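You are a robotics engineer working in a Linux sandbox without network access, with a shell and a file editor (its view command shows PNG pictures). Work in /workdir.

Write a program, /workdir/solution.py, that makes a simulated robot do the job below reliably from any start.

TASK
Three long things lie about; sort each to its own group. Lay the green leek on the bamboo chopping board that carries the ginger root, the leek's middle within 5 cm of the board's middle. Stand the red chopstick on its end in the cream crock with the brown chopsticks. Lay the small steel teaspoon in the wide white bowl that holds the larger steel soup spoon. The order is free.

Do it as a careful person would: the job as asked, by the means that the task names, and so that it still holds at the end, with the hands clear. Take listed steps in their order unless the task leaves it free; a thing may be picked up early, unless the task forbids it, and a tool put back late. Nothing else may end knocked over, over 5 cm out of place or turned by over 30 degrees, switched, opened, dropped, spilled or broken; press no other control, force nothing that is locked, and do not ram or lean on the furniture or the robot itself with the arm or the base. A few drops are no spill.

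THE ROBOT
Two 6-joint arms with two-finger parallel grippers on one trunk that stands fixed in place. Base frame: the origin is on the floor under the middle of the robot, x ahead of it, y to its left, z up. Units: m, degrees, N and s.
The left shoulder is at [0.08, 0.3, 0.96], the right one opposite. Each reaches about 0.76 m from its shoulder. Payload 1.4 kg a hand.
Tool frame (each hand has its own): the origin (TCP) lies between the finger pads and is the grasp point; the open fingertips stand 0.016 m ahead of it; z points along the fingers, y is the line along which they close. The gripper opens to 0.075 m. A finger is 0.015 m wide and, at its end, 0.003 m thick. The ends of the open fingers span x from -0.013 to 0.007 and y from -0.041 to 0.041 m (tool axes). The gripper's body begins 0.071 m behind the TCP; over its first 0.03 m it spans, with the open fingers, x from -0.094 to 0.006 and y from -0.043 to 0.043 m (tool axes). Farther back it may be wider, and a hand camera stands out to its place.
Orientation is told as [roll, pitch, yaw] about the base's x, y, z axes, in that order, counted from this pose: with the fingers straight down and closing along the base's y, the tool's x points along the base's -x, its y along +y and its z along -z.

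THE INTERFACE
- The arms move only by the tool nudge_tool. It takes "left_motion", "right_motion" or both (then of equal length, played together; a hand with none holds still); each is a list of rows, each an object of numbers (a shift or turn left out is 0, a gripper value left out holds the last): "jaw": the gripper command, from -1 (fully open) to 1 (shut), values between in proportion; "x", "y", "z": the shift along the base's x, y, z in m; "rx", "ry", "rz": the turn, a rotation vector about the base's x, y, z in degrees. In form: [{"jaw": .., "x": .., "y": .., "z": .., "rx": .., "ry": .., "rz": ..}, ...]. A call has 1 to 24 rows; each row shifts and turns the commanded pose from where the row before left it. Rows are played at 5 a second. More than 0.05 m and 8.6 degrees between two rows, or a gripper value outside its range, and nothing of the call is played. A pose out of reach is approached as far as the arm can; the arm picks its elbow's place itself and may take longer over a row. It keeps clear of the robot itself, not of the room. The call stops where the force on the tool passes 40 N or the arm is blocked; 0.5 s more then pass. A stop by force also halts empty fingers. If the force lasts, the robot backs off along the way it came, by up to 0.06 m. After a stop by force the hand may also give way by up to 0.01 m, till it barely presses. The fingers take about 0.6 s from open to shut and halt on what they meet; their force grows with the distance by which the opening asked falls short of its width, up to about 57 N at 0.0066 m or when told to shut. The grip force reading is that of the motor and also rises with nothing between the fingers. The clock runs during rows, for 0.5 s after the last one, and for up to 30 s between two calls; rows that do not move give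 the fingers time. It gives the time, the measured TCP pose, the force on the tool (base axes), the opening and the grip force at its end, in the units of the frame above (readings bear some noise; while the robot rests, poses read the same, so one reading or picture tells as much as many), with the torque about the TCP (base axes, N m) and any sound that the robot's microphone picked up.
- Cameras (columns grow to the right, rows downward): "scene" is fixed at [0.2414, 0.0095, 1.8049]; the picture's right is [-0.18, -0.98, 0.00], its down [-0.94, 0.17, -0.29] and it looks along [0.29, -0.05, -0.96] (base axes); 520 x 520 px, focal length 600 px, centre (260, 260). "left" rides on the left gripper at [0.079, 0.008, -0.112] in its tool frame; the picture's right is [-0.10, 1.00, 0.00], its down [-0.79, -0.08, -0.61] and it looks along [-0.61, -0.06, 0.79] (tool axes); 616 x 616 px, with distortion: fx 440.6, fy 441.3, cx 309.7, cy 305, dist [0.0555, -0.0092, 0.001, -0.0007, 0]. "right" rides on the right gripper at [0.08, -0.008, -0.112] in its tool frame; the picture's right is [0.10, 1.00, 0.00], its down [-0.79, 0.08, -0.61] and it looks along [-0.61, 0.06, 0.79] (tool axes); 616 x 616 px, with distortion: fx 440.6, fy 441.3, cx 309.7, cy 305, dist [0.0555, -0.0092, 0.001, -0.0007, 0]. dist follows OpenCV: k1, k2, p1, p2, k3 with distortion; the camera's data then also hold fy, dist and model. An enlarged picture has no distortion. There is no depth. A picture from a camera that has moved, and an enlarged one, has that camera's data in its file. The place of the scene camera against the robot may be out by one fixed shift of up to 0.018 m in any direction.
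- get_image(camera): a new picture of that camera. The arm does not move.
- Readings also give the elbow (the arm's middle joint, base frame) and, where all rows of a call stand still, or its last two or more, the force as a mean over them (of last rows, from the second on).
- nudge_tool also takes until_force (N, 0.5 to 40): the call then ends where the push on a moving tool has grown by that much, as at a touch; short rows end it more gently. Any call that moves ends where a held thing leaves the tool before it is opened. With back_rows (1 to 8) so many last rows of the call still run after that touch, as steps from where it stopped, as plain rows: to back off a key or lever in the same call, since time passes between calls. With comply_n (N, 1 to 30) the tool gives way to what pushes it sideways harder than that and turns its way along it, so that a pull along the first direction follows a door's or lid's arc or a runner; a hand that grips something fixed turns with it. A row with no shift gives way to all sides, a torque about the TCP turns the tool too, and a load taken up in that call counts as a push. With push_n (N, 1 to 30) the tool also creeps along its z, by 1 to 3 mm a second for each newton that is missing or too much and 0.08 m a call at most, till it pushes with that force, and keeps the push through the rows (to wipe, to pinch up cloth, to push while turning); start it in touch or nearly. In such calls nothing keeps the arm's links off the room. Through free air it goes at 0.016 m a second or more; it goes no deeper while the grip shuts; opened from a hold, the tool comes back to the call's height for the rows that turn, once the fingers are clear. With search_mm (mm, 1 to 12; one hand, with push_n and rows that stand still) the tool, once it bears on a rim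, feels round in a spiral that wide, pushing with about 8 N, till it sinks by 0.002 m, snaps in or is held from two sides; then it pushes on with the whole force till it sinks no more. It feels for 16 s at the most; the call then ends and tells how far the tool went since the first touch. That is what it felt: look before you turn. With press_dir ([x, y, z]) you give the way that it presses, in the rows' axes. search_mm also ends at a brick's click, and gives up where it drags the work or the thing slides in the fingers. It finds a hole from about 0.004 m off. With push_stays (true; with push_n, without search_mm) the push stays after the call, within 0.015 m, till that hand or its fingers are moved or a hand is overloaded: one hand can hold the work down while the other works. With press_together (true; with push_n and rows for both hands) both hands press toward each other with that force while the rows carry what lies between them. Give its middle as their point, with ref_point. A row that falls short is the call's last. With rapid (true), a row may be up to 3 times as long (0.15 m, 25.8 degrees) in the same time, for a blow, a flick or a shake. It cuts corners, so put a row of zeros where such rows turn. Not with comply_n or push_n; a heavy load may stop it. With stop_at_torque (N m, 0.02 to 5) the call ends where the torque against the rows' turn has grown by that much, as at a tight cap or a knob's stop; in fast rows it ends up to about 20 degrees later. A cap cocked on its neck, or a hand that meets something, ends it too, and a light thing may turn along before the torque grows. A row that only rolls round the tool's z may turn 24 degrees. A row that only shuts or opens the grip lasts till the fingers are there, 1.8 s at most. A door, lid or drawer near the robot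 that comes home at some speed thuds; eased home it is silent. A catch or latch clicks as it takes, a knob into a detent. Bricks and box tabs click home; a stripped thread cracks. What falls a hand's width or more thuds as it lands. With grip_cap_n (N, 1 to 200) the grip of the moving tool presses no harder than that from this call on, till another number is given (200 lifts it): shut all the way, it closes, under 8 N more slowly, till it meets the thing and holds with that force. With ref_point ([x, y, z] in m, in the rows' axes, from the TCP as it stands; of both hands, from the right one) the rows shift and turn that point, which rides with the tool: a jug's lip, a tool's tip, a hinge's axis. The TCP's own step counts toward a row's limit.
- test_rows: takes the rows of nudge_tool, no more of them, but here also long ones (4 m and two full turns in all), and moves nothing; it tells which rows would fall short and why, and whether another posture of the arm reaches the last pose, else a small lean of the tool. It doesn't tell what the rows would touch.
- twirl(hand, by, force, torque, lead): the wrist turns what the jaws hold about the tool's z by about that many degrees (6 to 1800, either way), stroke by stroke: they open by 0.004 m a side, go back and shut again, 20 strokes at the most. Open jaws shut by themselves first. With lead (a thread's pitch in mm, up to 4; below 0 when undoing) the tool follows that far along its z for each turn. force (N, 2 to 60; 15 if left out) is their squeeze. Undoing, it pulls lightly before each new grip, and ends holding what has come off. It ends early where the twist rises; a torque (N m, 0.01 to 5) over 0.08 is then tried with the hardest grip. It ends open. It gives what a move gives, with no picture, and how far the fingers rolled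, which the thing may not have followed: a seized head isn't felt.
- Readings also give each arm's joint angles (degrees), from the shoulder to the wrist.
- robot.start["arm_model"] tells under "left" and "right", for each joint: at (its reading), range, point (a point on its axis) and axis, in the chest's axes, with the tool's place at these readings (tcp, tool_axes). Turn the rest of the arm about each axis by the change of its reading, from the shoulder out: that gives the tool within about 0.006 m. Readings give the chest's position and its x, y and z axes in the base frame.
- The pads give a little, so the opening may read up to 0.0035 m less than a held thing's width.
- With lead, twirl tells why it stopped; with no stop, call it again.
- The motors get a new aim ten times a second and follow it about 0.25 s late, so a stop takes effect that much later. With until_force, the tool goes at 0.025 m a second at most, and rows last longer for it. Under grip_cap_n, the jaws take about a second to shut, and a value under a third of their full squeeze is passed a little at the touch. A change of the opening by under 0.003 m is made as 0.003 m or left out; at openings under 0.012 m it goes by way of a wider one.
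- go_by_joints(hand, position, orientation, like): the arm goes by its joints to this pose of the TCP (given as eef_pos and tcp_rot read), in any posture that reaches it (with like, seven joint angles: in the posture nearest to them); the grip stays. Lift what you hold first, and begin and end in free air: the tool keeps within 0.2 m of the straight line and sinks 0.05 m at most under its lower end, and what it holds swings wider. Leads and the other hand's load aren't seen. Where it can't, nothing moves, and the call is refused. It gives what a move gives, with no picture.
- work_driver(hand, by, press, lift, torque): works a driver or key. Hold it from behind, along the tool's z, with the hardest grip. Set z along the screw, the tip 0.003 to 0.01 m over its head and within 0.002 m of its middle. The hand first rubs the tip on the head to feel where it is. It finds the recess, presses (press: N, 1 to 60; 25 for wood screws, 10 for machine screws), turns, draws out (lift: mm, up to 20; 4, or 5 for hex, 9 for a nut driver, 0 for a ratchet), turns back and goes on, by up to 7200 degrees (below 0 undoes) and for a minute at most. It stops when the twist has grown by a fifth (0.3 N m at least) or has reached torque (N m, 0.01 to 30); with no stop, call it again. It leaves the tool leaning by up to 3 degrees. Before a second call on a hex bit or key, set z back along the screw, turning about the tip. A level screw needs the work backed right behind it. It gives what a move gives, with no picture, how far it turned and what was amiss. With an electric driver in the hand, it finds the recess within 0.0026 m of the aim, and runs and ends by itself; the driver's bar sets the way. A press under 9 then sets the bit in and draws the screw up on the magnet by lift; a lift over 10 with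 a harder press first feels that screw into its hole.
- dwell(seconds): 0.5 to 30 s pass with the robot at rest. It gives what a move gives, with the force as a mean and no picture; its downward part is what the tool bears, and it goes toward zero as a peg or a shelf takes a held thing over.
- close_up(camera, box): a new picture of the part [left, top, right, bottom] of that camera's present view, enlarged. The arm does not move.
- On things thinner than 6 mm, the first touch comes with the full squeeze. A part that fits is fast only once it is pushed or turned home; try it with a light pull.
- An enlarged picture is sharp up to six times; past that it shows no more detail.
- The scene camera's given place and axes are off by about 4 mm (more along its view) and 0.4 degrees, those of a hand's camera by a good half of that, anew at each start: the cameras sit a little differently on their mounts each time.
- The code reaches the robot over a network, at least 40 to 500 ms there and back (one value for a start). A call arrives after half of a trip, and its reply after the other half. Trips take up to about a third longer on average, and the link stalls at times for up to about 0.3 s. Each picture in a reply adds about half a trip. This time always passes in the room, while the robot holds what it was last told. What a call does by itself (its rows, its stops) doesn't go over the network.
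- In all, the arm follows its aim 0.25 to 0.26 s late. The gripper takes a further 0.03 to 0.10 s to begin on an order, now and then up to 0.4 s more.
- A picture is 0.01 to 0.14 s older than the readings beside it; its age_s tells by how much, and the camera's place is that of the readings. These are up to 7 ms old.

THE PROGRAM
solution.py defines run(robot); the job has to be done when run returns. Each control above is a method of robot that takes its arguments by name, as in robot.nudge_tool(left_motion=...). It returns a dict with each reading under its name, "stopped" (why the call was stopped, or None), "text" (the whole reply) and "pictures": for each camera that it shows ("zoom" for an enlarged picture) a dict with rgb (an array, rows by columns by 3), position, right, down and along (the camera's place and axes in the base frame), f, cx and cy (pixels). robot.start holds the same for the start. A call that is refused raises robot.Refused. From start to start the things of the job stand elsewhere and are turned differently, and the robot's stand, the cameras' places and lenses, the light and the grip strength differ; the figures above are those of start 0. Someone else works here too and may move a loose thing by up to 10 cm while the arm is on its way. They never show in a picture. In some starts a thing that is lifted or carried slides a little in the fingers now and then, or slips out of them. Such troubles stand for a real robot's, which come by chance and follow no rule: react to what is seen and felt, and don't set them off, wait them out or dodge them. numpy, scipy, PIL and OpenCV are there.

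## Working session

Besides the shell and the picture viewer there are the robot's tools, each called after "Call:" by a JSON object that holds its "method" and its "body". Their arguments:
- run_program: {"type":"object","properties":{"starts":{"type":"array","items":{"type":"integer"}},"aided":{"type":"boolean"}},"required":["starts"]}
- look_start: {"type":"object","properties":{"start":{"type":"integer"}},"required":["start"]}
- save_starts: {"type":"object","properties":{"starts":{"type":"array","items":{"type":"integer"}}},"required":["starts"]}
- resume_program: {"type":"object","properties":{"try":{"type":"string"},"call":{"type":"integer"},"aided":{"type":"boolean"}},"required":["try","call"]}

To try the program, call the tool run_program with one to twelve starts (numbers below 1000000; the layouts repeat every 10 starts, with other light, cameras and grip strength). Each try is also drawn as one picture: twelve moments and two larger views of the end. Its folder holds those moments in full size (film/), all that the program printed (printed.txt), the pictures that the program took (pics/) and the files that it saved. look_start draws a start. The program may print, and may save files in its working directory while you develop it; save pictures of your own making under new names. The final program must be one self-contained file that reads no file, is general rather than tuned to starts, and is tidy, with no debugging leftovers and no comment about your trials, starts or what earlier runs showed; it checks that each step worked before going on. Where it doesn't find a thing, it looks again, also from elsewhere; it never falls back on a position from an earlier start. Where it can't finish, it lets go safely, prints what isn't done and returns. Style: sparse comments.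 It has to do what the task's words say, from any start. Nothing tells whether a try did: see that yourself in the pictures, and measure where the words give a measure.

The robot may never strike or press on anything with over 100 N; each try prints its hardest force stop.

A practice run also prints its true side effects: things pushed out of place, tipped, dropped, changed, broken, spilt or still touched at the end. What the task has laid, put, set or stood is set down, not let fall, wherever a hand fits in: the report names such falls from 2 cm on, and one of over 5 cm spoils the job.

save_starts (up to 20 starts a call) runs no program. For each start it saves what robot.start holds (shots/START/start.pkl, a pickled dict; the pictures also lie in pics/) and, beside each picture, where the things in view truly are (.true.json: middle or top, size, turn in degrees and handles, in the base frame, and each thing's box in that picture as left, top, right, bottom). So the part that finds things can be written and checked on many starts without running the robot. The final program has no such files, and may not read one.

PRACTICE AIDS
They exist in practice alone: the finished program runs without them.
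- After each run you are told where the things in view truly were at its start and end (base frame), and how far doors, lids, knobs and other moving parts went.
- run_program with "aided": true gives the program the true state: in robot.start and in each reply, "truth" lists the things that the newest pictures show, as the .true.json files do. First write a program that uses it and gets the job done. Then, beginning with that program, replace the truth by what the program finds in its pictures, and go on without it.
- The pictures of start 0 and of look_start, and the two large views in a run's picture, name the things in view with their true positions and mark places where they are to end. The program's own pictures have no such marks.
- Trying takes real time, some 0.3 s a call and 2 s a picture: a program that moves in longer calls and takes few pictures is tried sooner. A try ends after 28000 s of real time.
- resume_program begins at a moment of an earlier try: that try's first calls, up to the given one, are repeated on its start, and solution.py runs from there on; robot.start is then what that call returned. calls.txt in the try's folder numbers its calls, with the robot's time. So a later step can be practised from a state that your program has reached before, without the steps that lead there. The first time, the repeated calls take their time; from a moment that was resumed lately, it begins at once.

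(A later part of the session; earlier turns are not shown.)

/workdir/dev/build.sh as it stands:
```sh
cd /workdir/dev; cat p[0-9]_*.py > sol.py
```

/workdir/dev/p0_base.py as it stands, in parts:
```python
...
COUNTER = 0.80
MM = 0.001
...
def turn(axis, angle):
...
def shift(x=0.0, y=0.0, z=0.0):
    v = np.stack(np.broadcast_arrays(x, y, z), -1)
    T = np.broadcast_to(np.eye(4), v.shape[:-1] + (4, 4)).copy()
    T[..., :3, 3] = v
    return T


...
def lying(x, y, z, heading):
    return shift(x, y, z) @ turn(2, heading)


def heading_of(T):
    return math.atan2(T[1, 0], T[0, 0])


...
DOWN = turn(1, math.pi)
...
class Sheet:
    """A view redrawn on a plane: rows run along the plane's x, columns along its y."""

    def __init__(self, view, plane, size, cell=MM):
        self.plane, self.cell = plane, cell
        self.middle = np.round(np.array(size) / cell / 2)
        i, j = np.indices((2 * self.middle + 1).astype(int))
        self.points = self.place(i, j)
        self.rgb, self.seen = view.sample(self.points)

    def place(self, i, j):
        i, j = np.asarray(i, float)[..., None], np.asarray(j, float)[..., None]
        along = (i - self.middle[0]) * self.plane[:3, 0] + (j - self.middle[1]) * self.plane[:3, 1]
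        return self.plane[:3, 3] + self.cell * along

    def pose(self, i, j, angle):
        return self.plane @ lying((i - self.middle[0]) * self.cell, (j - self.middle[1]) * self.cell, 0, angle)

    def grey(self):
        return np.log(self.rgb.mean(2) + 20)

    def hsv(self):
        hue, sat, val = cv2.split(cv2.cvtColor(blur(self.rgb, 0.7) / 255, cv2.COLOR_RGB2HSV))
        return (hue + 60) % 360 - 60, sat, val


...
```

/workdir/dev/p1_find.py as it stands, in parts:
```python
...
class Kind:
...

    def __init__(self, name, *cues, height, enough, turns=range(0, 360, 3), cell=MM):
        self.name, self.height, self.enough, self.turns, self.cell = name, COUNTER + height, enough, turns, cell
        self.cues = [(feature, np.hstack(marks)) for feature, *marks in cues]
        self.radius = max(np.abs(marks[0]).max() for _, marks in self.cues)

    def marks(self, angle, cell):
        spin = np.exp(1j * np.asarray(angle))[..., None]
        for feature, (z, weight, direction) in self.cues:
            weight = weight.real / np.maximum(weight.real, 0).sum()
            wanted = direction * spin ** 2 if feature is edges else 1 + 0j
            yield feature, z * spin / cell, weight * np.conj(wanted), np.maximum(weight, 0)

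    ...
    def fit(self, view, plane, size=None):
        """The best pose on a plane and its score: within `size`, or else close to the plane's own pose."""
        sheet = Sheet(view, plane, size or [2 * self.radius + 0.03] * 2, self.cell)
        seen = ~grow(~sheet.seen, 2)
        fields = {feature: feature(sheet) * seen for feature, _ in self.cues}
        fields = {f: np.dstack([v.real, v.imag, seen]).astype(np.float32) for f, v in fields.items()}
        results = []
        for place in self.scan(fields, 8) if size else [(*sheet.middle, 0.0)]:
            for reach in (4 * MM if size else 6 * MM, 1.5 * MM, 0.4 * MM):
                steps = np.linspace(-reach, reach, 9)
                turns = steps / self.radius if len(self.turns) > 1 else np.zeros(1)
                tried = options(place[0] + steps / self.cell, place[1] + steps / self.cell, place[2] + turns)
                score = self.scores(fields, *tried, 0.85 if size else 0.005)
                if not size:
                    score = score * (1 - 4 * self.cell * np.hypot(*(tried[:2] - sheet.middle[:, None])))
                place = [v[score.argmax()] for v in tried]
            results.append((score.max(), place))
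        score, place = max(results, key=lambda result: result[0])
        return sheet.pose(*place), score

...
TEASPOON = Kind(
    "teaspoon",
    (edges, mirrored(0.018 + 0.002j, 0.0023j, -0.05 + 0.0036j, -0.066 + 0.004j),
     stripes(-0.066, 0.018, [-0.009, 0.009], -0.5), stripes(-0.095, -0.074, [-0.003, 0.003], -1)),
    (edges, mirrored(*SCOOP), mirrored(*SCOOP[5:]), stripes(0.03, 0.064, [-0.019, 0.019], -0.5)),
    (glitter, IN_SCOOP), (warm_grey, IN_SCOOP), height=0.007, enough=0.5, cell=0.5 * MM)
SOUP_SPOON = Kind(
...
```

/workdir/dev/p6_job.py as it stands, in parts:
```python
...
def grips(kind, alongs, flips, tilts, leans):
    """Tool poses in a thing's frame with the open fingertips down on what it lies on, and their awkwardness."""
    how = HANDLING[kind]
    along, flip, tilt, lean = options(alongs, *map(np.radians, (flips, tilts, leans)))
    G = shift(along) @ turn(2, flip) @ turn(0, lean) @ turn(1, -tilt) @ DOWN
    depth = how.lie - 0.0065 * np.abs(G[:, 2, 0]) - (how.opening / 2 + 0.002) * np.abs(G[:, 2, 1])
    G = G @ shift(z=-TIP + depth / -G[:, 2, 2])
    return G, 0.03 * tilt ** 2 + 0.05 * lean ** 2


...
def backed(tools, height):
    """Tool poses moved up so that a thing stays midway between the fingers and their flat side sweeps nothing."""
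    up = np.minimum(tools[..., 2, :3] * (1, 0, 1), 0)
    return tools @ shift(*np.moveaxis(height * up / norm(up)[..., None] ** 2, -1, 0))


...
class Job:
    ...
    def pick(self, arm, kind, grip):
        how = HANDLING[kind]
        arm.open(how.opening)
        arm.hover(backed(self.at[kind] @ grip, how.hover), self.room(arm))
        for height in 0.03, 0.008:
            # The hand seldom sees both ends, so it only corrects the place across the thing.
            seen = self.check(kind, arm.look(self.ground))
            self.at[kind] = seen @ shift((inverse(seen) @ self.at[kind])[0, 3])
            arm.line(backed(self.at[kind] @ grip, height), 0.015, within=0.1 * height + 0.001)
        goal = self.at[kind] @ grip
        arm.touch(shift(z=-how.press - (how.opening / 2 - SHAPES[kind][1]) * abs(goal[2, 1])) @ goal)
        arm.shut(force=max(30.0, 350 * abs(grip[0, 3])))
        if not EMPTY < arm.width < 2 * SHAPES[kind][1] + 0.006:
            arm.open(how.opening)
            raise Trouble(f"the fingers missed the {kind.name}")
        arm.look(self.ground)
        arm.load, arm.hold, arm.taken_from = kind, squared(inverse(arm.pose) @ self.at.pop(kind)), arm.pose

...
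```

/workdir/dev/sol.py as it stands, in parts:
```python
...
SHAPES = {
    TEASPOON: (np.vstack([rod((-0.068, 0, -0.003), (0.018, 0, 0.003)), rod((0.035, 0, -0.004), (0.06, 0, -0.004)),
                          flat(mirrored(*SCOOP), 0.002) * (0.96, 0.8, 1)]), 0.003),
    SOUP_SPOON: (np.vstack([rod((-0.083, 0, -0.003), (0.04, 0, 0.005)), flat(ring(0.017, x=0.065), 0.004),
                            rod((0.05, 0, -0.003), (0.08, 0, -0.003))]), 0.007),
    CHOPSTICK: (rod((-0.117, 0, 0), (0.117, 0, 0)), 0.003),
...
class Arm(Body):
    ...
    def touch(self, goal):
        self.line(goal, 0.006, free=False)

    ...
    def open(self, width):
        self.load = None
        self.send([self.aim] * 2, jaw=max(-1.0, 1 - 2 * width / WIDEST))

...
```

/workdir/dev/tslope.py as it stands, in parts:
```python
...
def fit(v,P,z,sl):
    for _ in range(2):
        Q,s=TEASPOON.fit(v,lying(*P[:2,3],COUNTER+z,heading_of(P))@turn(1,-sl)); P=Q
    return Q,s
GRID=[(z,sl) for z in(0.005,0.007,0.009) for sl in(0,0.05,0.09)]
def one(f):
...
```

View /tmp/a.png

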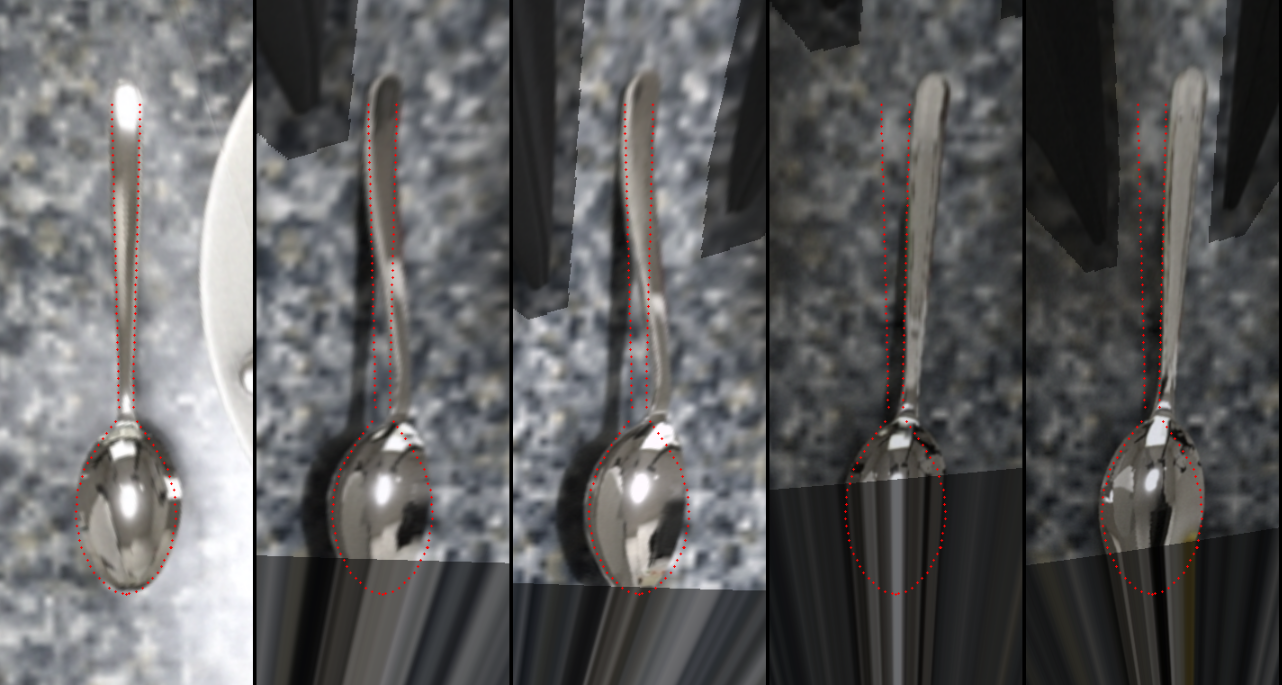

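```bash
cd /workdir/dev && python - <<'EOF'
def sub(f,a,b,n=1):
    s=open(f).read(); assert s.count(a)>=1,(f,a); open(f,'w').write(s.replace(a,b) if n==0 else s.replace(a,b,n))
sub('p0_base.py','''    """A view redrawn on a plane: rows run along the plane's x, columns along its y."""

    def __init__(self, view, plane, size, cell=MM):
''','''    """A view redrawn on a plane, which may be bent by rise(x): rows run along its x, columns along its y."""

    def __init__(self, view, plane, size, cell=MM, rise=None):
''')
sub('p0_base.py','''        self.points = self.place(i, j)
''','''        self.points = self.place(i, j)
        if rise:
            self.points += rise(cell * (i[:, :1, None] - self.middle[0])) * plane[:3, 2]
''')
sub('p1_find.py','''    def __init__(self, name, *cues, height, enough, turns=range(0, 360, 3), cell=MM):
        self.name, self.height, self.enough, self.turns, self.cell = name, COUNTER + height, enough, turns, cell
''','''    def __init__(self, name, *cues, height, enough, turns=range(0, 360, 3), cell=MM, profile=((0, 0),)):
        self.name, self.height, self.enough, self.turns, self.cell = name, COUNTER + height, enough, turns, cell
        self.profile = np.transpose(profile)
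''')
sub('p1_find.py','''    def marks(self, angle, cell):''','''    def rise(self, along):
        return np.interp(along, *self.profile)

    def marks(self, angle, cell):''')
sub('p1_find.py','''[2 * self.radius + 0.03] * 2, self.cell)''','''[2 * self.radius + 0.03] * 2, self.cell, None if size else self.rise)''')
sub('p1_find.py','''height=0.007, enough=0.5, cell=0.5 * MM)''','''height=0.007, enough=0.5, cell=0.5 * MM,
    profile=((-0.07, -0.006), (-0.04, -0.004), (-0.01, 0.003), (0.005, 0.0055), (0.02, 0.0055), (0.035, 0.004)))''')
sub('p6_job.py','''    G = shift(along) @ turn(2, flip) @ turn(0, lean) @ turn(1, -tilt) @ DOWN
    depth = how.lie - 0.0065''','''    G = shift(along, 0, kind.rise(along)) @ turn(2, flip) @ turn(0, lean) @ turn(1, -tilt) @ DOWN
    depth = how.lie + G[:, 2, 3] - 0.0065''')
sub('p6_job.py','''        arm.touch(shift(z=-how.press - (how.opening / 2 - SHAPES[kind][1]) * abs(goal[2, 1])) @ goal)
''','''        # The lower finger of a leaning hand rises as it shuts, so the hand has to sink by that much.
        arm.touch(shift(z=-how.press) @ backed(goal, (SHAPES[kind][1] - how.opening / 2) * abs(goal[2, 1])))
''')
EOF
sh build.sh; python - <<'EOF'
s=open('tslope.py').read()
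s=s.replace("Q,s=TEASPOON.fit(v,lying(*P[:2,3],COUNTER+z,heading_of(P))@turn(1,-sl)); P=Q","TEASPOON.profile=PR*[[1],[sl]]; Q,s=TEASPOON.fit(v,lying(*P[:2,3],COUNTER+z,heading_of(P))); P=Q")
s=s.replace("GRID=[(z,sl) for z in(0.005,0.007,0.009) for sl in(0,0.05,0.09)]","PR=TEASPOON.profile.copy(); GRID=[(z,sl) for z in(0.0055,0.007) for sl in(0,0.7,1.0)]")
open('tslope.py','w').write(s)
EOF
timeout 500 python tslope.py
```

```text
(0.0055, 0) lateral rms 1.7 slope 0.6 | heading rms 2.6 slope -4.2 | score 0.716 steep 0.692
(0.0055, 0.7) lateral rms 1.1 slope -0.5 | heading rms 1.9 slope -1.5 | score 0.734 steep 0.711
(0.0055, 1.0) lateral rms 1.0 slope -0.2 | heading rms 1.7 slope 0.1 | score 0.735 steep 0.710
(0.007, 0) lateral rms 1.7 slope 1.3 | heading rms 2.7 slope -5.0 | score 0.721 steep 0.698
(0.007, 0.7) lateral rms 1.3 slope 1.2 | heading rms 1.9 slope -1.1 | score 0.737 steep 0.715
(0.007, 1.0) lateral rms 1.0 slope 0.9 | heading rms 1.8 slope -0.4 | score 0.737 steep 0.710
013_start30 -0.46 [1.5  4.42 0.89] [-0.83 -0.38  0.87]
013_start30 -0.49 [1.5  5.23 0.75] [-0.65 -0.06  0.8 ]
013_start35 -0.48 [1.4  4.01 0.95] [-0.25  0.47  0.95]
013_start35 -0.48 [1.53 4.01 0.87] [-0.47  0.05  0.87]
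017_start41 0.71 [ 2.53 -4.46  0.63] [-0.09 -2.65  0.63]
017_start41 0.81 [ 0.61 -4.19  0.65] [ 1.05 -0.02  0.68]
017_start43 0.47 [-0.1  -1.69  0.51] [0.38 0.12 0.55]
017_start43 0.54 [-1.31 -5.05  0.61] [3.46 3.84 0.59]
017_start46 0.52 [ 0.28 -3.33  0.6 ] [-0.58 -2.43  0.65]
017_start46 0.57 [-1.91 -6.1   0.68] [-0.65 -2.55  0.72]
018_start50 -0.69 [-0.37  2.88  0.64] [-0.82 -0.45  0.7 ]
018_start55 -0.66 [-0.36  2.55  0.7 ] [-2.14 -1.3   0.69]
018_start55 -0.68 [-1.02  1.91  0.74] [-0.75 -0.    0.76]
018_start57 -0.87 [-5.45  0.23  0.64] [-0.37 -1.49  0.6 ]
018_start57 -0.96 [-6.    1.58  0.63] [-0.37 -1.19  0.59]
```

```bash
cd /workdir/dev; ls; cat build.sh dev.sh pre.sh; wc -l p*.py sol.py
```

```text
build.sh
cache.pkl
cache.py
cam.py
data.py
dev.sh
exp1.py
exp2.py
exp3.py
fake.py
fit0.py
harness.py
kin.py
lg.sh
loc0.py
loc_004_start0.pkl
loc_004_start3.pkl
mine.pkl
mine.py
mine2.py
old
p0_base.py
p1_find.py
p2_grain.py
p3_arm.py
p4_room.py
p5_move.py
p6_job.py
picks.py
pre.sh
prelude.py
rv.py
show0.py
show1.py
show2.py
show3.py
sol.py
sol_old.py
summ.py
t1.py
t2.py
t3.py
tbody.py
tcol.py
tfind.py
tfr.py
tging.py
tkin.py
tloc.py
tmoved.py
tmoved2.py
tnear.py
tnote.py
tprof.py
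tslope.py
tsmall.py
tsp.py
v1.py
cd /workdir/dev; cat p[0-9]_*.py > sol.py
cd /workdir/dev; sh build.sh; cat sol.py harness.py > ../solution.py; awk 'length>120' sol.py; cd ..; python -B -c "import solution"
cd /workdir/dev; sh dev.sh; cat prelude.py >> ../solution.py; echo "_PRELUDE=$1" >> ../solution.py; cd ..; python -B -c "import solution"
   201 p0_base.py
   213 p1_find.py
    67 p2_grain.py
   109 p3_arm.py
    71 p4_room.py
   152 p5_move.py
   535 p6_job.py
    10 picks.py
    75 prelude.py
  1348 sol.py
  2781 total
```

```bash
cd /workdir/dev; sh build.sh; sed -n 1,480p sol.py
```

```text
"""Sorts three long things: the teaspoon into the bowl, the chopstick into the crock, the leek onto the board.

All places are kept in the frame of the scene camera. A hand finds its true pose in that frame by matching
the counter's grain in its own picture with the grain in the scene picture.
"""
import collections
import copy
import itertools
import math

import cv2
import numpy as np
from scipy import fft, linalg
from scipy.spatial import cKDTree
from scipy.spatial.transform import Rotation

COUNTER = 0.80
MM = 0.001
TRIES = 8
ROUNDS = 3 * TRIES + 4


class Trouble(Exception):
    """A step did not work; the scene has to be looked at anew."""


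class Moved(Trouble):
    """A thing is no longer where it was seen."""


# ---------------------------------------------------------------- poses

def turn(axis, angle):
    angle = np.asarray(angle, float)
    i, j = (axis + 1) % 3, (axis + 2) % 3
    T = np.broadcast_to(np.eye(4), angle.shape + (4, 4)).copy()
    T[..., i, i] = T[..., j, j] = np.cos(angle)
    T[..., j, i] = np.sin(angle)
    T[..., i, j] = -np.sin(angle)
    return T


def shift(x=0.0, y=0.0, z=0.0):
    v = np.stack(np.broadcast_arrays(x, y, z), -1)
    T = np.broadcast_to(np.eye(4), v.shape[:-1] + (4, 4)).copy()
    T[..., :3, 3] = v
    return T


def apply(T, points):
    return np.asarray(points, float) @ np.swapaxes(T[..., :3, :3], -1, -2) + T[..., None, :3, 3]


def nudged(T, step):
    """T after a shift and a turn about its own origin, both in base axes."""
    step = np.asarray(step, float)
    out = np.broadcast_to(T, np.broadcast_shapes(T.shape, step.shape[:-1] + (4, 4))).copy()
    spin = Rotation.from_rotvec(step[..., 3:].reshape(-1, 3)).as_matrix().reshape(step.shape[:-1] + (3, 3))
    out[..., :3, :3] = spin @ out[..., :3, :3]
    out[..., :3, 3] += step[..., :3]
    return out


def step_between(A, B):
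    spin = Rotation.from_matrix(B[:3, :3] @ A[:3, :3].T).as_rotvec()
    return np.r_[B[:3, 3] - A[:3, 3], spin]


def lying(x, y, z, heading):
    return shift(x, y, z) @ turn(2, heading)


def heading_of(T):
    return math.atan2(T[1, 0], T[0, 0])


def options(*values):
    return [v.ravel() for v in np.meshgrid(*[np.asarray(v, float) for v in values], indexing="ij")]


def norm(v):
    return np.linalg.norm(v, axis=-1)


def bearing(start, end):
    return math.atan2(end[1] - start[1], end[0] - start[0])


inverse = np.linalg.inv
DOWN = turn(1, math.pi)
CUBE = np.stack(options(*[(-1, 1)] * 3), 1)


# ---------------------------------------------------------------- pictures

def blur(image, sigma):
    return cv2.GaussianBlur(image, (0, 0), sigma)


def disc(radius):
    return cv2.getStructuringElement(cv2.MORPH_ELLIPSE, (2 * radius + 1, 2 * radius + 1))


def grow(mask, radius):
    return cv2.dilate(mask.astype(np.uint8), disc(radius)) > 0


class View:
    """A picture with its camera; `pose` has the picture's right, down and along as its axes."""

    def __init__(self, picture):
        self.rgb = np.asarray(picture["rgb"], np.float32)
        axes = np.array([picture["right"], picture["down"], picture["along"]], float).T
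        self.pose = shift(*picture["position"])
        self.pose[:3, :3] = Rotation.from_matrix(axes).as_matrix()
        self.K = np.array([[picture["f"], 0, picture["cx"] - 0.5],
                           [0, picture.get("fy", picture["f"]), picture["cy"] - 0.5], [0, 0, 1.0]])
        self.dist = np.array(picture.get("dist", np.zeros(5)), float)
        self.open = np.ones(self.rgb.shape[:2], np.uint8)

    def pixels(self, points):
        d = (np.asarray(points, float) - self.pose[:3, 3]) @ self.pose[:3, :3]
        depth = np.maximum(d[..., 2], MM)
        x, y = d[..., 0] / depth, d[..., 1] / depth
        if self.dist.any():
            k1, k2, p1, p2 = self.dist[:4]
            r2 = np.minimum(x * x + y * y, 1.5)
            gain = 1 + k1 * r2 + k2 * r2 * r2
            x, y = (x * gain + 2 * p1 * x * y + p2 * (r2 + 2 * x * x),
                    y * gain + 2 * p2 * x * y + p1 * (r2 + 2 * y * y))
        return np.stack([x * self.K[0, 0] + self.K[0, 2], y * self.K[1, 1] + self.K[1, 2]], -1)

    def sample(self, points):
        """The colours at a 2-D array of points, and which of the points are in sight."""
        uv = np.clip(self.pixels(points), -9, 9999).astype(np.float32)
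        colour = cv2.remap(self.rgb, uv, None, cv2.INTER_LINEAR, borderMode=cv2.BORDER_REPLICATE)
        return colour, cv2.remap(self.open, uv, None, cv2.INTER_NEAREST) > 0

    def hide(self, points):
        hull = cv2.convexHull(np.clip(self.pixels(points), -5000, 5000).astype(np.int32))
        cv2.fillConvexPoly(self.open, hull, 0)

    def hide_balls(self, balls):
        self.hide((balls[:, None, :3] + balls[:, None, 3:] * CUBE).reshape(-1, 3))

    def balance(self):
        """Takes out the colour cast; most of what a camera sees here is grey."""
        px = self.rgb[::4, ::4].reshape(-1, 3)
        px = px[(px.min(1) > 35) & (px.max(1) < 245)]
        gain = np.ones(3, np.float32)
        for limit in (0.3, 0.15):
            even = px * gain
            grey = px[np.ptp(even, axis=1) < limit * even.max(1)]
            if len(grey) > 200:
                gain = np.median(grey.mean(1, keepdims=True) / grey, axis=0)
        self.rgb = self.rgb * gain
        return self


class Sheet:
    """A view redrawn on a plane, which may be bent by rise(x): rows run along its x, columns along its y."""

    def __init__(self, view, plane, size, cell=MM, rise=None):
        self.plane, self.cell = plane, cell
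        self.middle = np.round(np.array(size) / cell / 2)
        i, j = np.indices((2 * self.middle + 1).astype(int))
        self.points = self.place(i, j)
        if rise:
            self.points += rise(cell * (i[:, :1, None] - self.middle[0])) * plane[:3, 2]
        self.rgb, self.seen = view.sample(self.points)

    def place(self, i, j):
        i, j = np.asarray(i, float)[..., None], np.asarray(j, float)[..., None]
        along = (i - self.middle[0]) * self.plane[:3, 0] + (j - self.middle[1]) * self.plane[:3, 1]
        return self.plane[:3, 3] + self.cell * along

    def pose(self, i, j, angle):
        return self.plane @ lying((i - self.middle[0]) * self.cell, (j - self.middle[1]) * self.cell, 0, angle)

    def grey(self):
        return np.log(self.rgb.mean(2) + 20)

    def hsv(self):
        hue, sat, val = cv2.split(cv2.cvtColor(blur(self.rgb, 0.7) / 255, cv2.COLOR_RGB2HSV))
        return (hue + 60) % 360 - 60, sat, val


def stitch(whole, tiles, zoom):
    """One sharp view out of enlarged parts, each brought to the exposure of the whole picture."""
    view = View(whole)
    view.K[:2] *= zoom
    view.K[:2, 2] += (zoom - 1) / 2
    view.rgb = cv2.resize(view.rgb, None, fx=zoom, fy=zoom, interpolation=cv2.INTER_LINEAR)
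    view.open = np.ones(view.rgb.shape[:2], np.uint8)
    for tile in map(View, tiles):
        warp = (view.K @ inverse(tile.K))[:2]
        size = view.open.shape[::-1]
        part = cv2.warpAffine(tile.rgb, warp, size, borderMode=cv2.BORDER_REPLICATE)
        inside = cv2.warpAffine(tile.open, warp, size, flags=cv2.INTER_NEAREST) > 0
        view.rgb[inside] = part[inside] * (view.rgb[inside].mean(0) / part[inside].mean(0))
    return view.balance()


# ---------------------------------------------------------------- finding things

def ramp(value, low, high):
    return np.clip((value - low) / (high - low), 0, 1).astype(np.float32)


def edges(sheet):
    """Edge directions as complex numbers of twice their angle, so that light and dark sides count alike."""
    grey = blur(sheet.grey(), 0.4)
    z = ((cv2.Sobel(grey, -1, 0, 1) + 1j * cv2.Sobel(grey, -1, 1, 0)) / 8) ** 2
    return -(blur(z.real, 1.1) + 1j * blur(z.imag, 1.1)) / (blur(np.abs(z), 1.3) + 0.02 ** 2)


def glitter(sheet):
    """Reflections in steel are finer than the counter's grain."""
    grey = sheet.grey()
    return ramp(blur(np.abs(blur(grey, 0.5) - blur(grey, 1.0)), 3), 0.006, 0.015)


def warm_grey(sheet):
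    r, g, b = cv2.split(blur(sheet.rgb, 3))
    warmth = (r - b) / (g + 20)
    return ramp(warmth, -0.04, 0.05) * ramp(warmth, 0.3, 0.2)


def red(sheet):
    r, g, b = cv2.split(blur(sheet.rgb, 0.6))
    return ramp((r - g - 0.8 * np.abs(g - b)) / (r + 20), 0.03, 0.25)


def green(sheet):
    hue, sat, _ = sheet.hsv()
    return ramp(sat, 0.2, 0.35) * ((hue > 62) & (hue < 150))


def brown(sheet):
    hue, sat, _ = sheet.hsv()
    return ramp(sat, 0.25, 0.4) * ((hue > 15) & (hue < 50))


def brown_lines(sheet):
    return cv2.morphologyEx(brown(sheet), cv2.MORPH_TOPHAT, disc(6))


def lumps(sheet):
    grey = blur(sheet.grey(), 1)
    return ramp(blur(np.maximum(blur(grey, 6) - grey, 0), 3), 0.01, 0.06) * brown(sheet)


def pale(sheet):
    _, sat, val = sheet.hsv()
    return ramp(val, 0.3, 0.55) * ramp(sat, 0.35, 0.2)


def span(low, high, step=2 * MM):
    return np.arange(low, high + step / 2, step)


def trace(corners, weight=1.0):
    """Marks along a line of complex corners: their places, weights and doubled directions."""
    run = np.r_[0, np.cumsum(np.abs(np.diff(corners)))]
    z = np.interp(span(0, run[-1]), run, corners)
    along = np.gradient(z).astype(complex)
    return np.stack([z, np.full(len(z), weight), (along / np.abs(along)) ** 2])


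def stripes(start, end, offsets, weight=1.0):
    return np.hstack([trace([start + 1j * y, end + 1j * y], weight) for y in offsets])


def mirrored(*half):
    return np.hstack([trace(half), trace(np.conj(half))])


def ring(radius, weight=1.0, x=0.0):
    return trace(x + radius * np.exp(1j * np.linspace(0, 2 * math.pi, 90)), weight)


def frame(a, b, weight=1.0):
    return trace([a + 1j * b, -a + 1j * b, -a - 1j * b, a - 1j * b, a + 1j * b], weight)


class Kind:
    """The looks of a thing. A cue is a feature and the marks where it should show; all cues have to agree."""

    def __init__(self, name, *cues, height, enough, turns=range(0, 360, 3), cell=MM, profile=((0, 0),)):
        self.name, self.height, self.enough, self.turns, self.cell = name, COUNTER + height, enough, turns, cell
        self.profile = np.transpose(profile)
        self.cues = [(feature, np.hstack(marks)) for feature, *marks in cues]
        self.radius = max(np.abs(marks[0]).max() for _, marks in self.cues)

    def rise(self, along):
        return np.interp(along, *self.profile)

    def marks(self, angle, cell):
        spin = np.exp(1j * np.asarray(angle))[..., None]
        for feature, (z, weight, direction) in self.cues:
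            weight = weight.real / np.maximum(weight.real, 0).sum()
            wanted = direction * spin ** 2 if feature is edges else 1 + 0j
            yield feature, z * spin / cell, weight * np.conj(wanted), np.maximum(weight, 0)

    def scan(self, fields, count):
        """The most likely places in a whole sheet, roughly."""
        k = round(2 * MM / self.cell)
        shape = next(iter(fields.values()))[::k, ::k].shape[:2]
        size = [fft.next_fast_len(n + int(self.radius / self.cell / k) + 2) for n in shape]
        spectra = {f: fft.fft2(blur(v, 0.35 * k)[::k, ::k, :2] @ np.array([1, 1j], np.complex64), size)
                   for f, v in fields.items()}
        best, angles = np.zeros(shape), np.zeros(shape)
        for angle in np.radians(self.turns):
            score = 1.0
            for feature, z, factor, _ in self.marks(angle, k * self.cell):
                kernel = np.zeros(size, np.complex64)
                np.add.at(kernel, (-np.round(z.real).astype(int), -np.round(z.imag).astype(int)), factor)
                value = fft.ifft2(spectra[feature] * fft.fft2(kernel)).real
                score = score * np.maximum(value[:shape[0], :shape[1]], 0.01)
            angles[score > best] = angle
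            best = np.maximum(best, score)
        for _ in range(count):
            i, j = np.unravel_index(best.argmax(), shape)
            yield k * i, k * j, angles[i, j]
            best[max(i - 5, 0):i + 6, max(j - 5, 0):j + 6] = 0

    def scores(self, fields, i, j, angle, least):
        """How well the thing fits at each of these places, judged by the part that is in sight."""
        total, count = 0.0, 0.0
        for feature, z, factor, share in self.marks(angle, self.cell):
            at = np.stack([j[:, None] + z.imag, i[:, None] + z.real], -1).astype(np.float32)
            found = cv2.remap(fields[feature], at, None, cv2.INTER_LINEAR)
            value = ((found[..., 0] + 1j * found[..., 1]) * factor).real.sum(1)
            sight = np.maximum((found[..., 2] * share).sum(1), least)
            total, count = total + sight * np.log(np.maximum(value / np.maximum(sight, 0.1), 0.01)), count + sight
        return np.exp(total / count)

    def fit(self, view, plane, size=None):
        """The best pose on a plane and its score: within `size`, or else close to the plane's own pose."""
        sheet = Sheet(view, plane, size or [2 * self.radius + 0.03] * 2, self.cell, None if size else self.rise)
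        seen = ~grow(~sheet.seen, 2)
        fields = {feature: feature(sheet) * seen for feature, _ in self.cues}
        fields = {f: np.dstack([v.real, v.imag, seen]).astype(np.float32) for f, v in fields.items()}
        results = []
        for place in self.scan(fields, 8) if size else [(*sheet.middle, 0.0)]:
            for reach in (4 * MM if size else 6 * MM, 1.5 * MM, 0.4 * MM):
                steps = np.linspace(-reach, reach, 9)
                turns = steps / self.radius if len(self.turns) > 1 else np.zeros(1)
                tried = options(place[0] + steps / self.cell, place[1] + steps / self.cell, place[2] + turns)
                score = self.scores(fields, *tried, 0.85 if size else 0.005)
                if not size:
                    score = score * (1 - 4 * self.cell * np.hypot(*(tried[:2] - sheet.middle[:, None])))
                place = [v[score.argmax()] for v in tried]
            results.append((score.max(), place))
        score, place = max(results, key=lambda result: result[0])
        return sheet.pose(*place), score

    def find(self, view, plane, size=None):
        pose, score = self.fit(view, plane, size)
        return pose if score > self.enough else None


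SCOOP = (0.022 + 0.003j, 0.027 + 0.0065j, 0.035 + 0.0115j, 0.042 + 0.0135j, 0.049 + 0.014j, 0.057 + 0.0125j,
         0.064 + 0.009j, 0.069 + 0.004j, 0.07)
IN_SCOOP = np.hstack([stripes(0.034, 0.06, [-0.008, -0.004, 0, 0.004, 0.008]),
                      stripes(0.026, 0.07, [-0.021, 0.021], -0.6), stripes(0.076, 0.09, [-0.008, 0, 0.008], -0.6)])
TEASPOON = Kind(
    "teaspoon",
    (edges, mirrored(0.018 + 0.002j, 0.0023j, -0.05 + 0.0036j, -0.066 + 0.004j),
     stripes(-0.066, 0.018, [-0.009, 0.009], -0.5), stripes(-0.095, -0.074, [-0.003, 0.003], -1)),
    (edges, mirrored(*SCOOP), mirrored(*SCOOP[5:]), stripes(0.03, 0.064, [-0.019, 0.019], -0.5)),
    (glitter, IN_SCOOP), (warm_grey, IN_SCOOP), height=0.007, enough=0.5, cell=0.5 * MM,
    profile=((-0.07, -0.006), (-0.04, -0.004), (-0.01, 0.003), (0.005, 0.0055), (0.02, 0.0055), (0.035, 0.004)))
SOUP_SPOON = Kind(
    "soup spoon",
    (edges, mirrored(0.040 + 0.0028j, 0.0035j, -0.06 + 0.005j, -0.083 + 0.0052j, -0.088 + 0.002j)),
    (edges, ring(0.0235, x=0.065)), height=0.088, enough=0.4)
CHOPSTICK = Kind(
    "red chopstick",
    (red, stripes(-0.119, 0.119, [0]), stripes(-0.119, 0.119, [-0.007, 0.007], -0.6),
     stripes(-0.136, -0.122, [0], -2), stripes(0.122, 0.136, [0], -2)), height=0.003, enough=0.5,
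    turns=range(0, 360, 2))
LEEK = Kind(
    "leek",
    (green, stripes(0.0, 0.21, [-0.007, 0.007]), stripes(0.0, 0.12, [-0.016, 0.016], -1),
     stripes(0.19, 0.216, [-0.016, 0.016]), stripes(0.22, 0.24, [-0.016, 0, 0.016], -1)),
    (pale, stripes(-0.21, -0.08, [-0.004, 0.004]), stripes(-0.21, -0.08, [-0.016, 0.016], -0.2)),
    height=0.029, enough=0.65)
BOARD = Kind(
    "chopping board",
    (brown, frame(0.164, 0.112), frame(0.155, 0.103), frame(0.13, 0.08), frame(0.171, 0.119, -1),
     frame(0.179, 0.127, -1)), height=0.018, enough=0.45)
BOWL = Kind(
    "white bowl",
    (edges, ring(0.095), ring(0.086, -0.4), ring(0.078, -0.4), ring(0.103, -0.4)),
    (pale, ring(0.09), ring(0.08), ring(0.07), ring(0.06), ring(0.102, -1)), height=0.085, enough=0.55, turns=[0])
SMALL_BOWL = Kind(
    "small bowl of meat",
    (edges, ring(0.058), ring(0.05, -0.4), ring(0.066, -0.4)),
    (pale, ring(0.053), ring(0.047), ring(0.065, -0.6)),
    (red, ring(0.012), ring(0.024)), height=0.057, enough=0.36, turns=[0])
CROCK = Kind(
    "crock",
    (edges, ring(0.0495), ring(0.0425)),
    (pale, ring(0.046), ring(0.038, -0.3)),
    (brown_lines, ring(0.035), ring(0.045), ring(0.055)), height=0.13, enough=0.27, turns=[0])
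GINGER = Kind(
    "ginger root",
    (lumps, ring(0.008), ring(0.018), ring(0.026)), height=0.029, enough=0.15, turns=[0])
BROWN_STICKS = "brown chopsticks"
CHOPSTICK_END = Kind(
    "chopstick's end",
    (red, stripes(0.001, 0.11, [0]), stripes(0.0, 0.11, [-0.007, 0.007], -0.5), stripes(-0.016, -0.002, [0], -2)),
    height=0, enough=0.45, turns=range(-50, 51, 2))


# ---------------------------------------------------------------- a hand's true pose

def grain(view):
    """The counter's grain as a view shows it, and where it shows."""
    sheet = Sheet(view, shift(0.6, 0, COUNTER), (0.8, 1.3))
    steep = view.pose[2, 3] - COUNTER > 0.3 * norm(sheet.points - view.pose[:3, 3])
    usable = (sheet.seen & steep & ~grow(blur(sheet.hsv()[1], 2) > 0.35, 2)).astype(np.float32)

    def mean(image, sigma):
        return blur(image * usable, sigma) / (blur(usable, sigma) + 1e-3)

    detail = mean(sheet.grey(), 1) - mean(sheet.grey(), 4)
    return sheet, detail / np.sqrt(mean(detail ** 2, 8) + 0.02 ** 2) * usable, usable


def match_grain(view, ground, reach, half):
    """Points of the counter, and the pixels where the view shows them."""
    sheet, texture, usable = grain(view)
    rim = half + reach
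    ii, jj = np.nonzero(cv2.blur(usable, (2 * half + 1,) * 2)[rim:-rim, rim:-rim] > 0.75)
    stride = max(7, int(math.sqrt(len(ii) / 450)))
    chosen = (ii % stride == 0) & (jj % stride == 0)
    pairs = []
    for i, j in zip(ii[chosen] + rim, jj[chosen] + rim):
        fit = cv2.matchTemplate(ground[i - rim:i + rim + 1, j - rim:j + rim + 1],
                                texture[i - half:i + half + 1, j - half:j + half + 1], cv2.TM_CCOEFF_NORMED)
        _, top, _, (b, a) = cv2.minMaxLoc(fit)
        if top > (0.35 if reach > 10 else 0.55) and 0 < min(a, b) and max(a, b) < 2 * reach:
            before, after = fit[[a - 1, a], [b, b - 1]], fit[[a + 1, a], [b, b + 1]]
            fine = (before - after) / (2 * (before + after - 2 * top) - 1e-6)
            pairs.append([i, j, i + a - reach + fine[0], j + b - reach + fine[1]])
    if len(pairs) < 12:
        return None
    pairs = np.array(pairs)
    _, agree = cv2.findHomography(pairs[:, :2], pairs[:, 2:], cv2.RANSAC, 2.5 if reach > 10 else 0.8)
    if agree is None or agree.sum() < 12:
        return None
    pairs = pairs[agree[:, 0] > 0]
    return sheet.place(*pairs[:, 2:].T), view.pixels(sheet.place(*pairs[:, :2].T))


def locate(view, tool, ground, doubt):
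    """The tool's pose that makes the view fit the grain, its covariance and the points that were matched."""
    view, mount = copy.copy(view), inverse(tool) @ view.pose
    step, hold = np.zeros(6), inverse(doubt)

    def pixels(points, at):
        view.pose = nudged(tool, at) @ mount
        return view.pixels(points).ravel()

    for reach, half in (45, 20), (6, 14), (3, 12):
        view.pose = nudged(tool, step) @ mount
        found = match_grain(view, ground, reach, half)
        if found is None:
            continue
        points, seen = found
        trust = min(1, 25 / len(points)) / (1.5 if reach > 10 else 0.4) ** 2
        for _ in range(4):
            now = pixels(points, step)
            slope = np.stack([pixels(points, step + d) - now for d in 1e-5 * np.eye(6)], 1) / 1e-5
            firmness = trust * slope.T @ slope + hold
            step = step + np.linalg.solve(firmness, trust * slope.T @ (seen.ravel() - now) - hold @ step)
    if found is None or np.std(seen.ravel() - now) > 1 or step @ hold @ step > 12:
        return None
```

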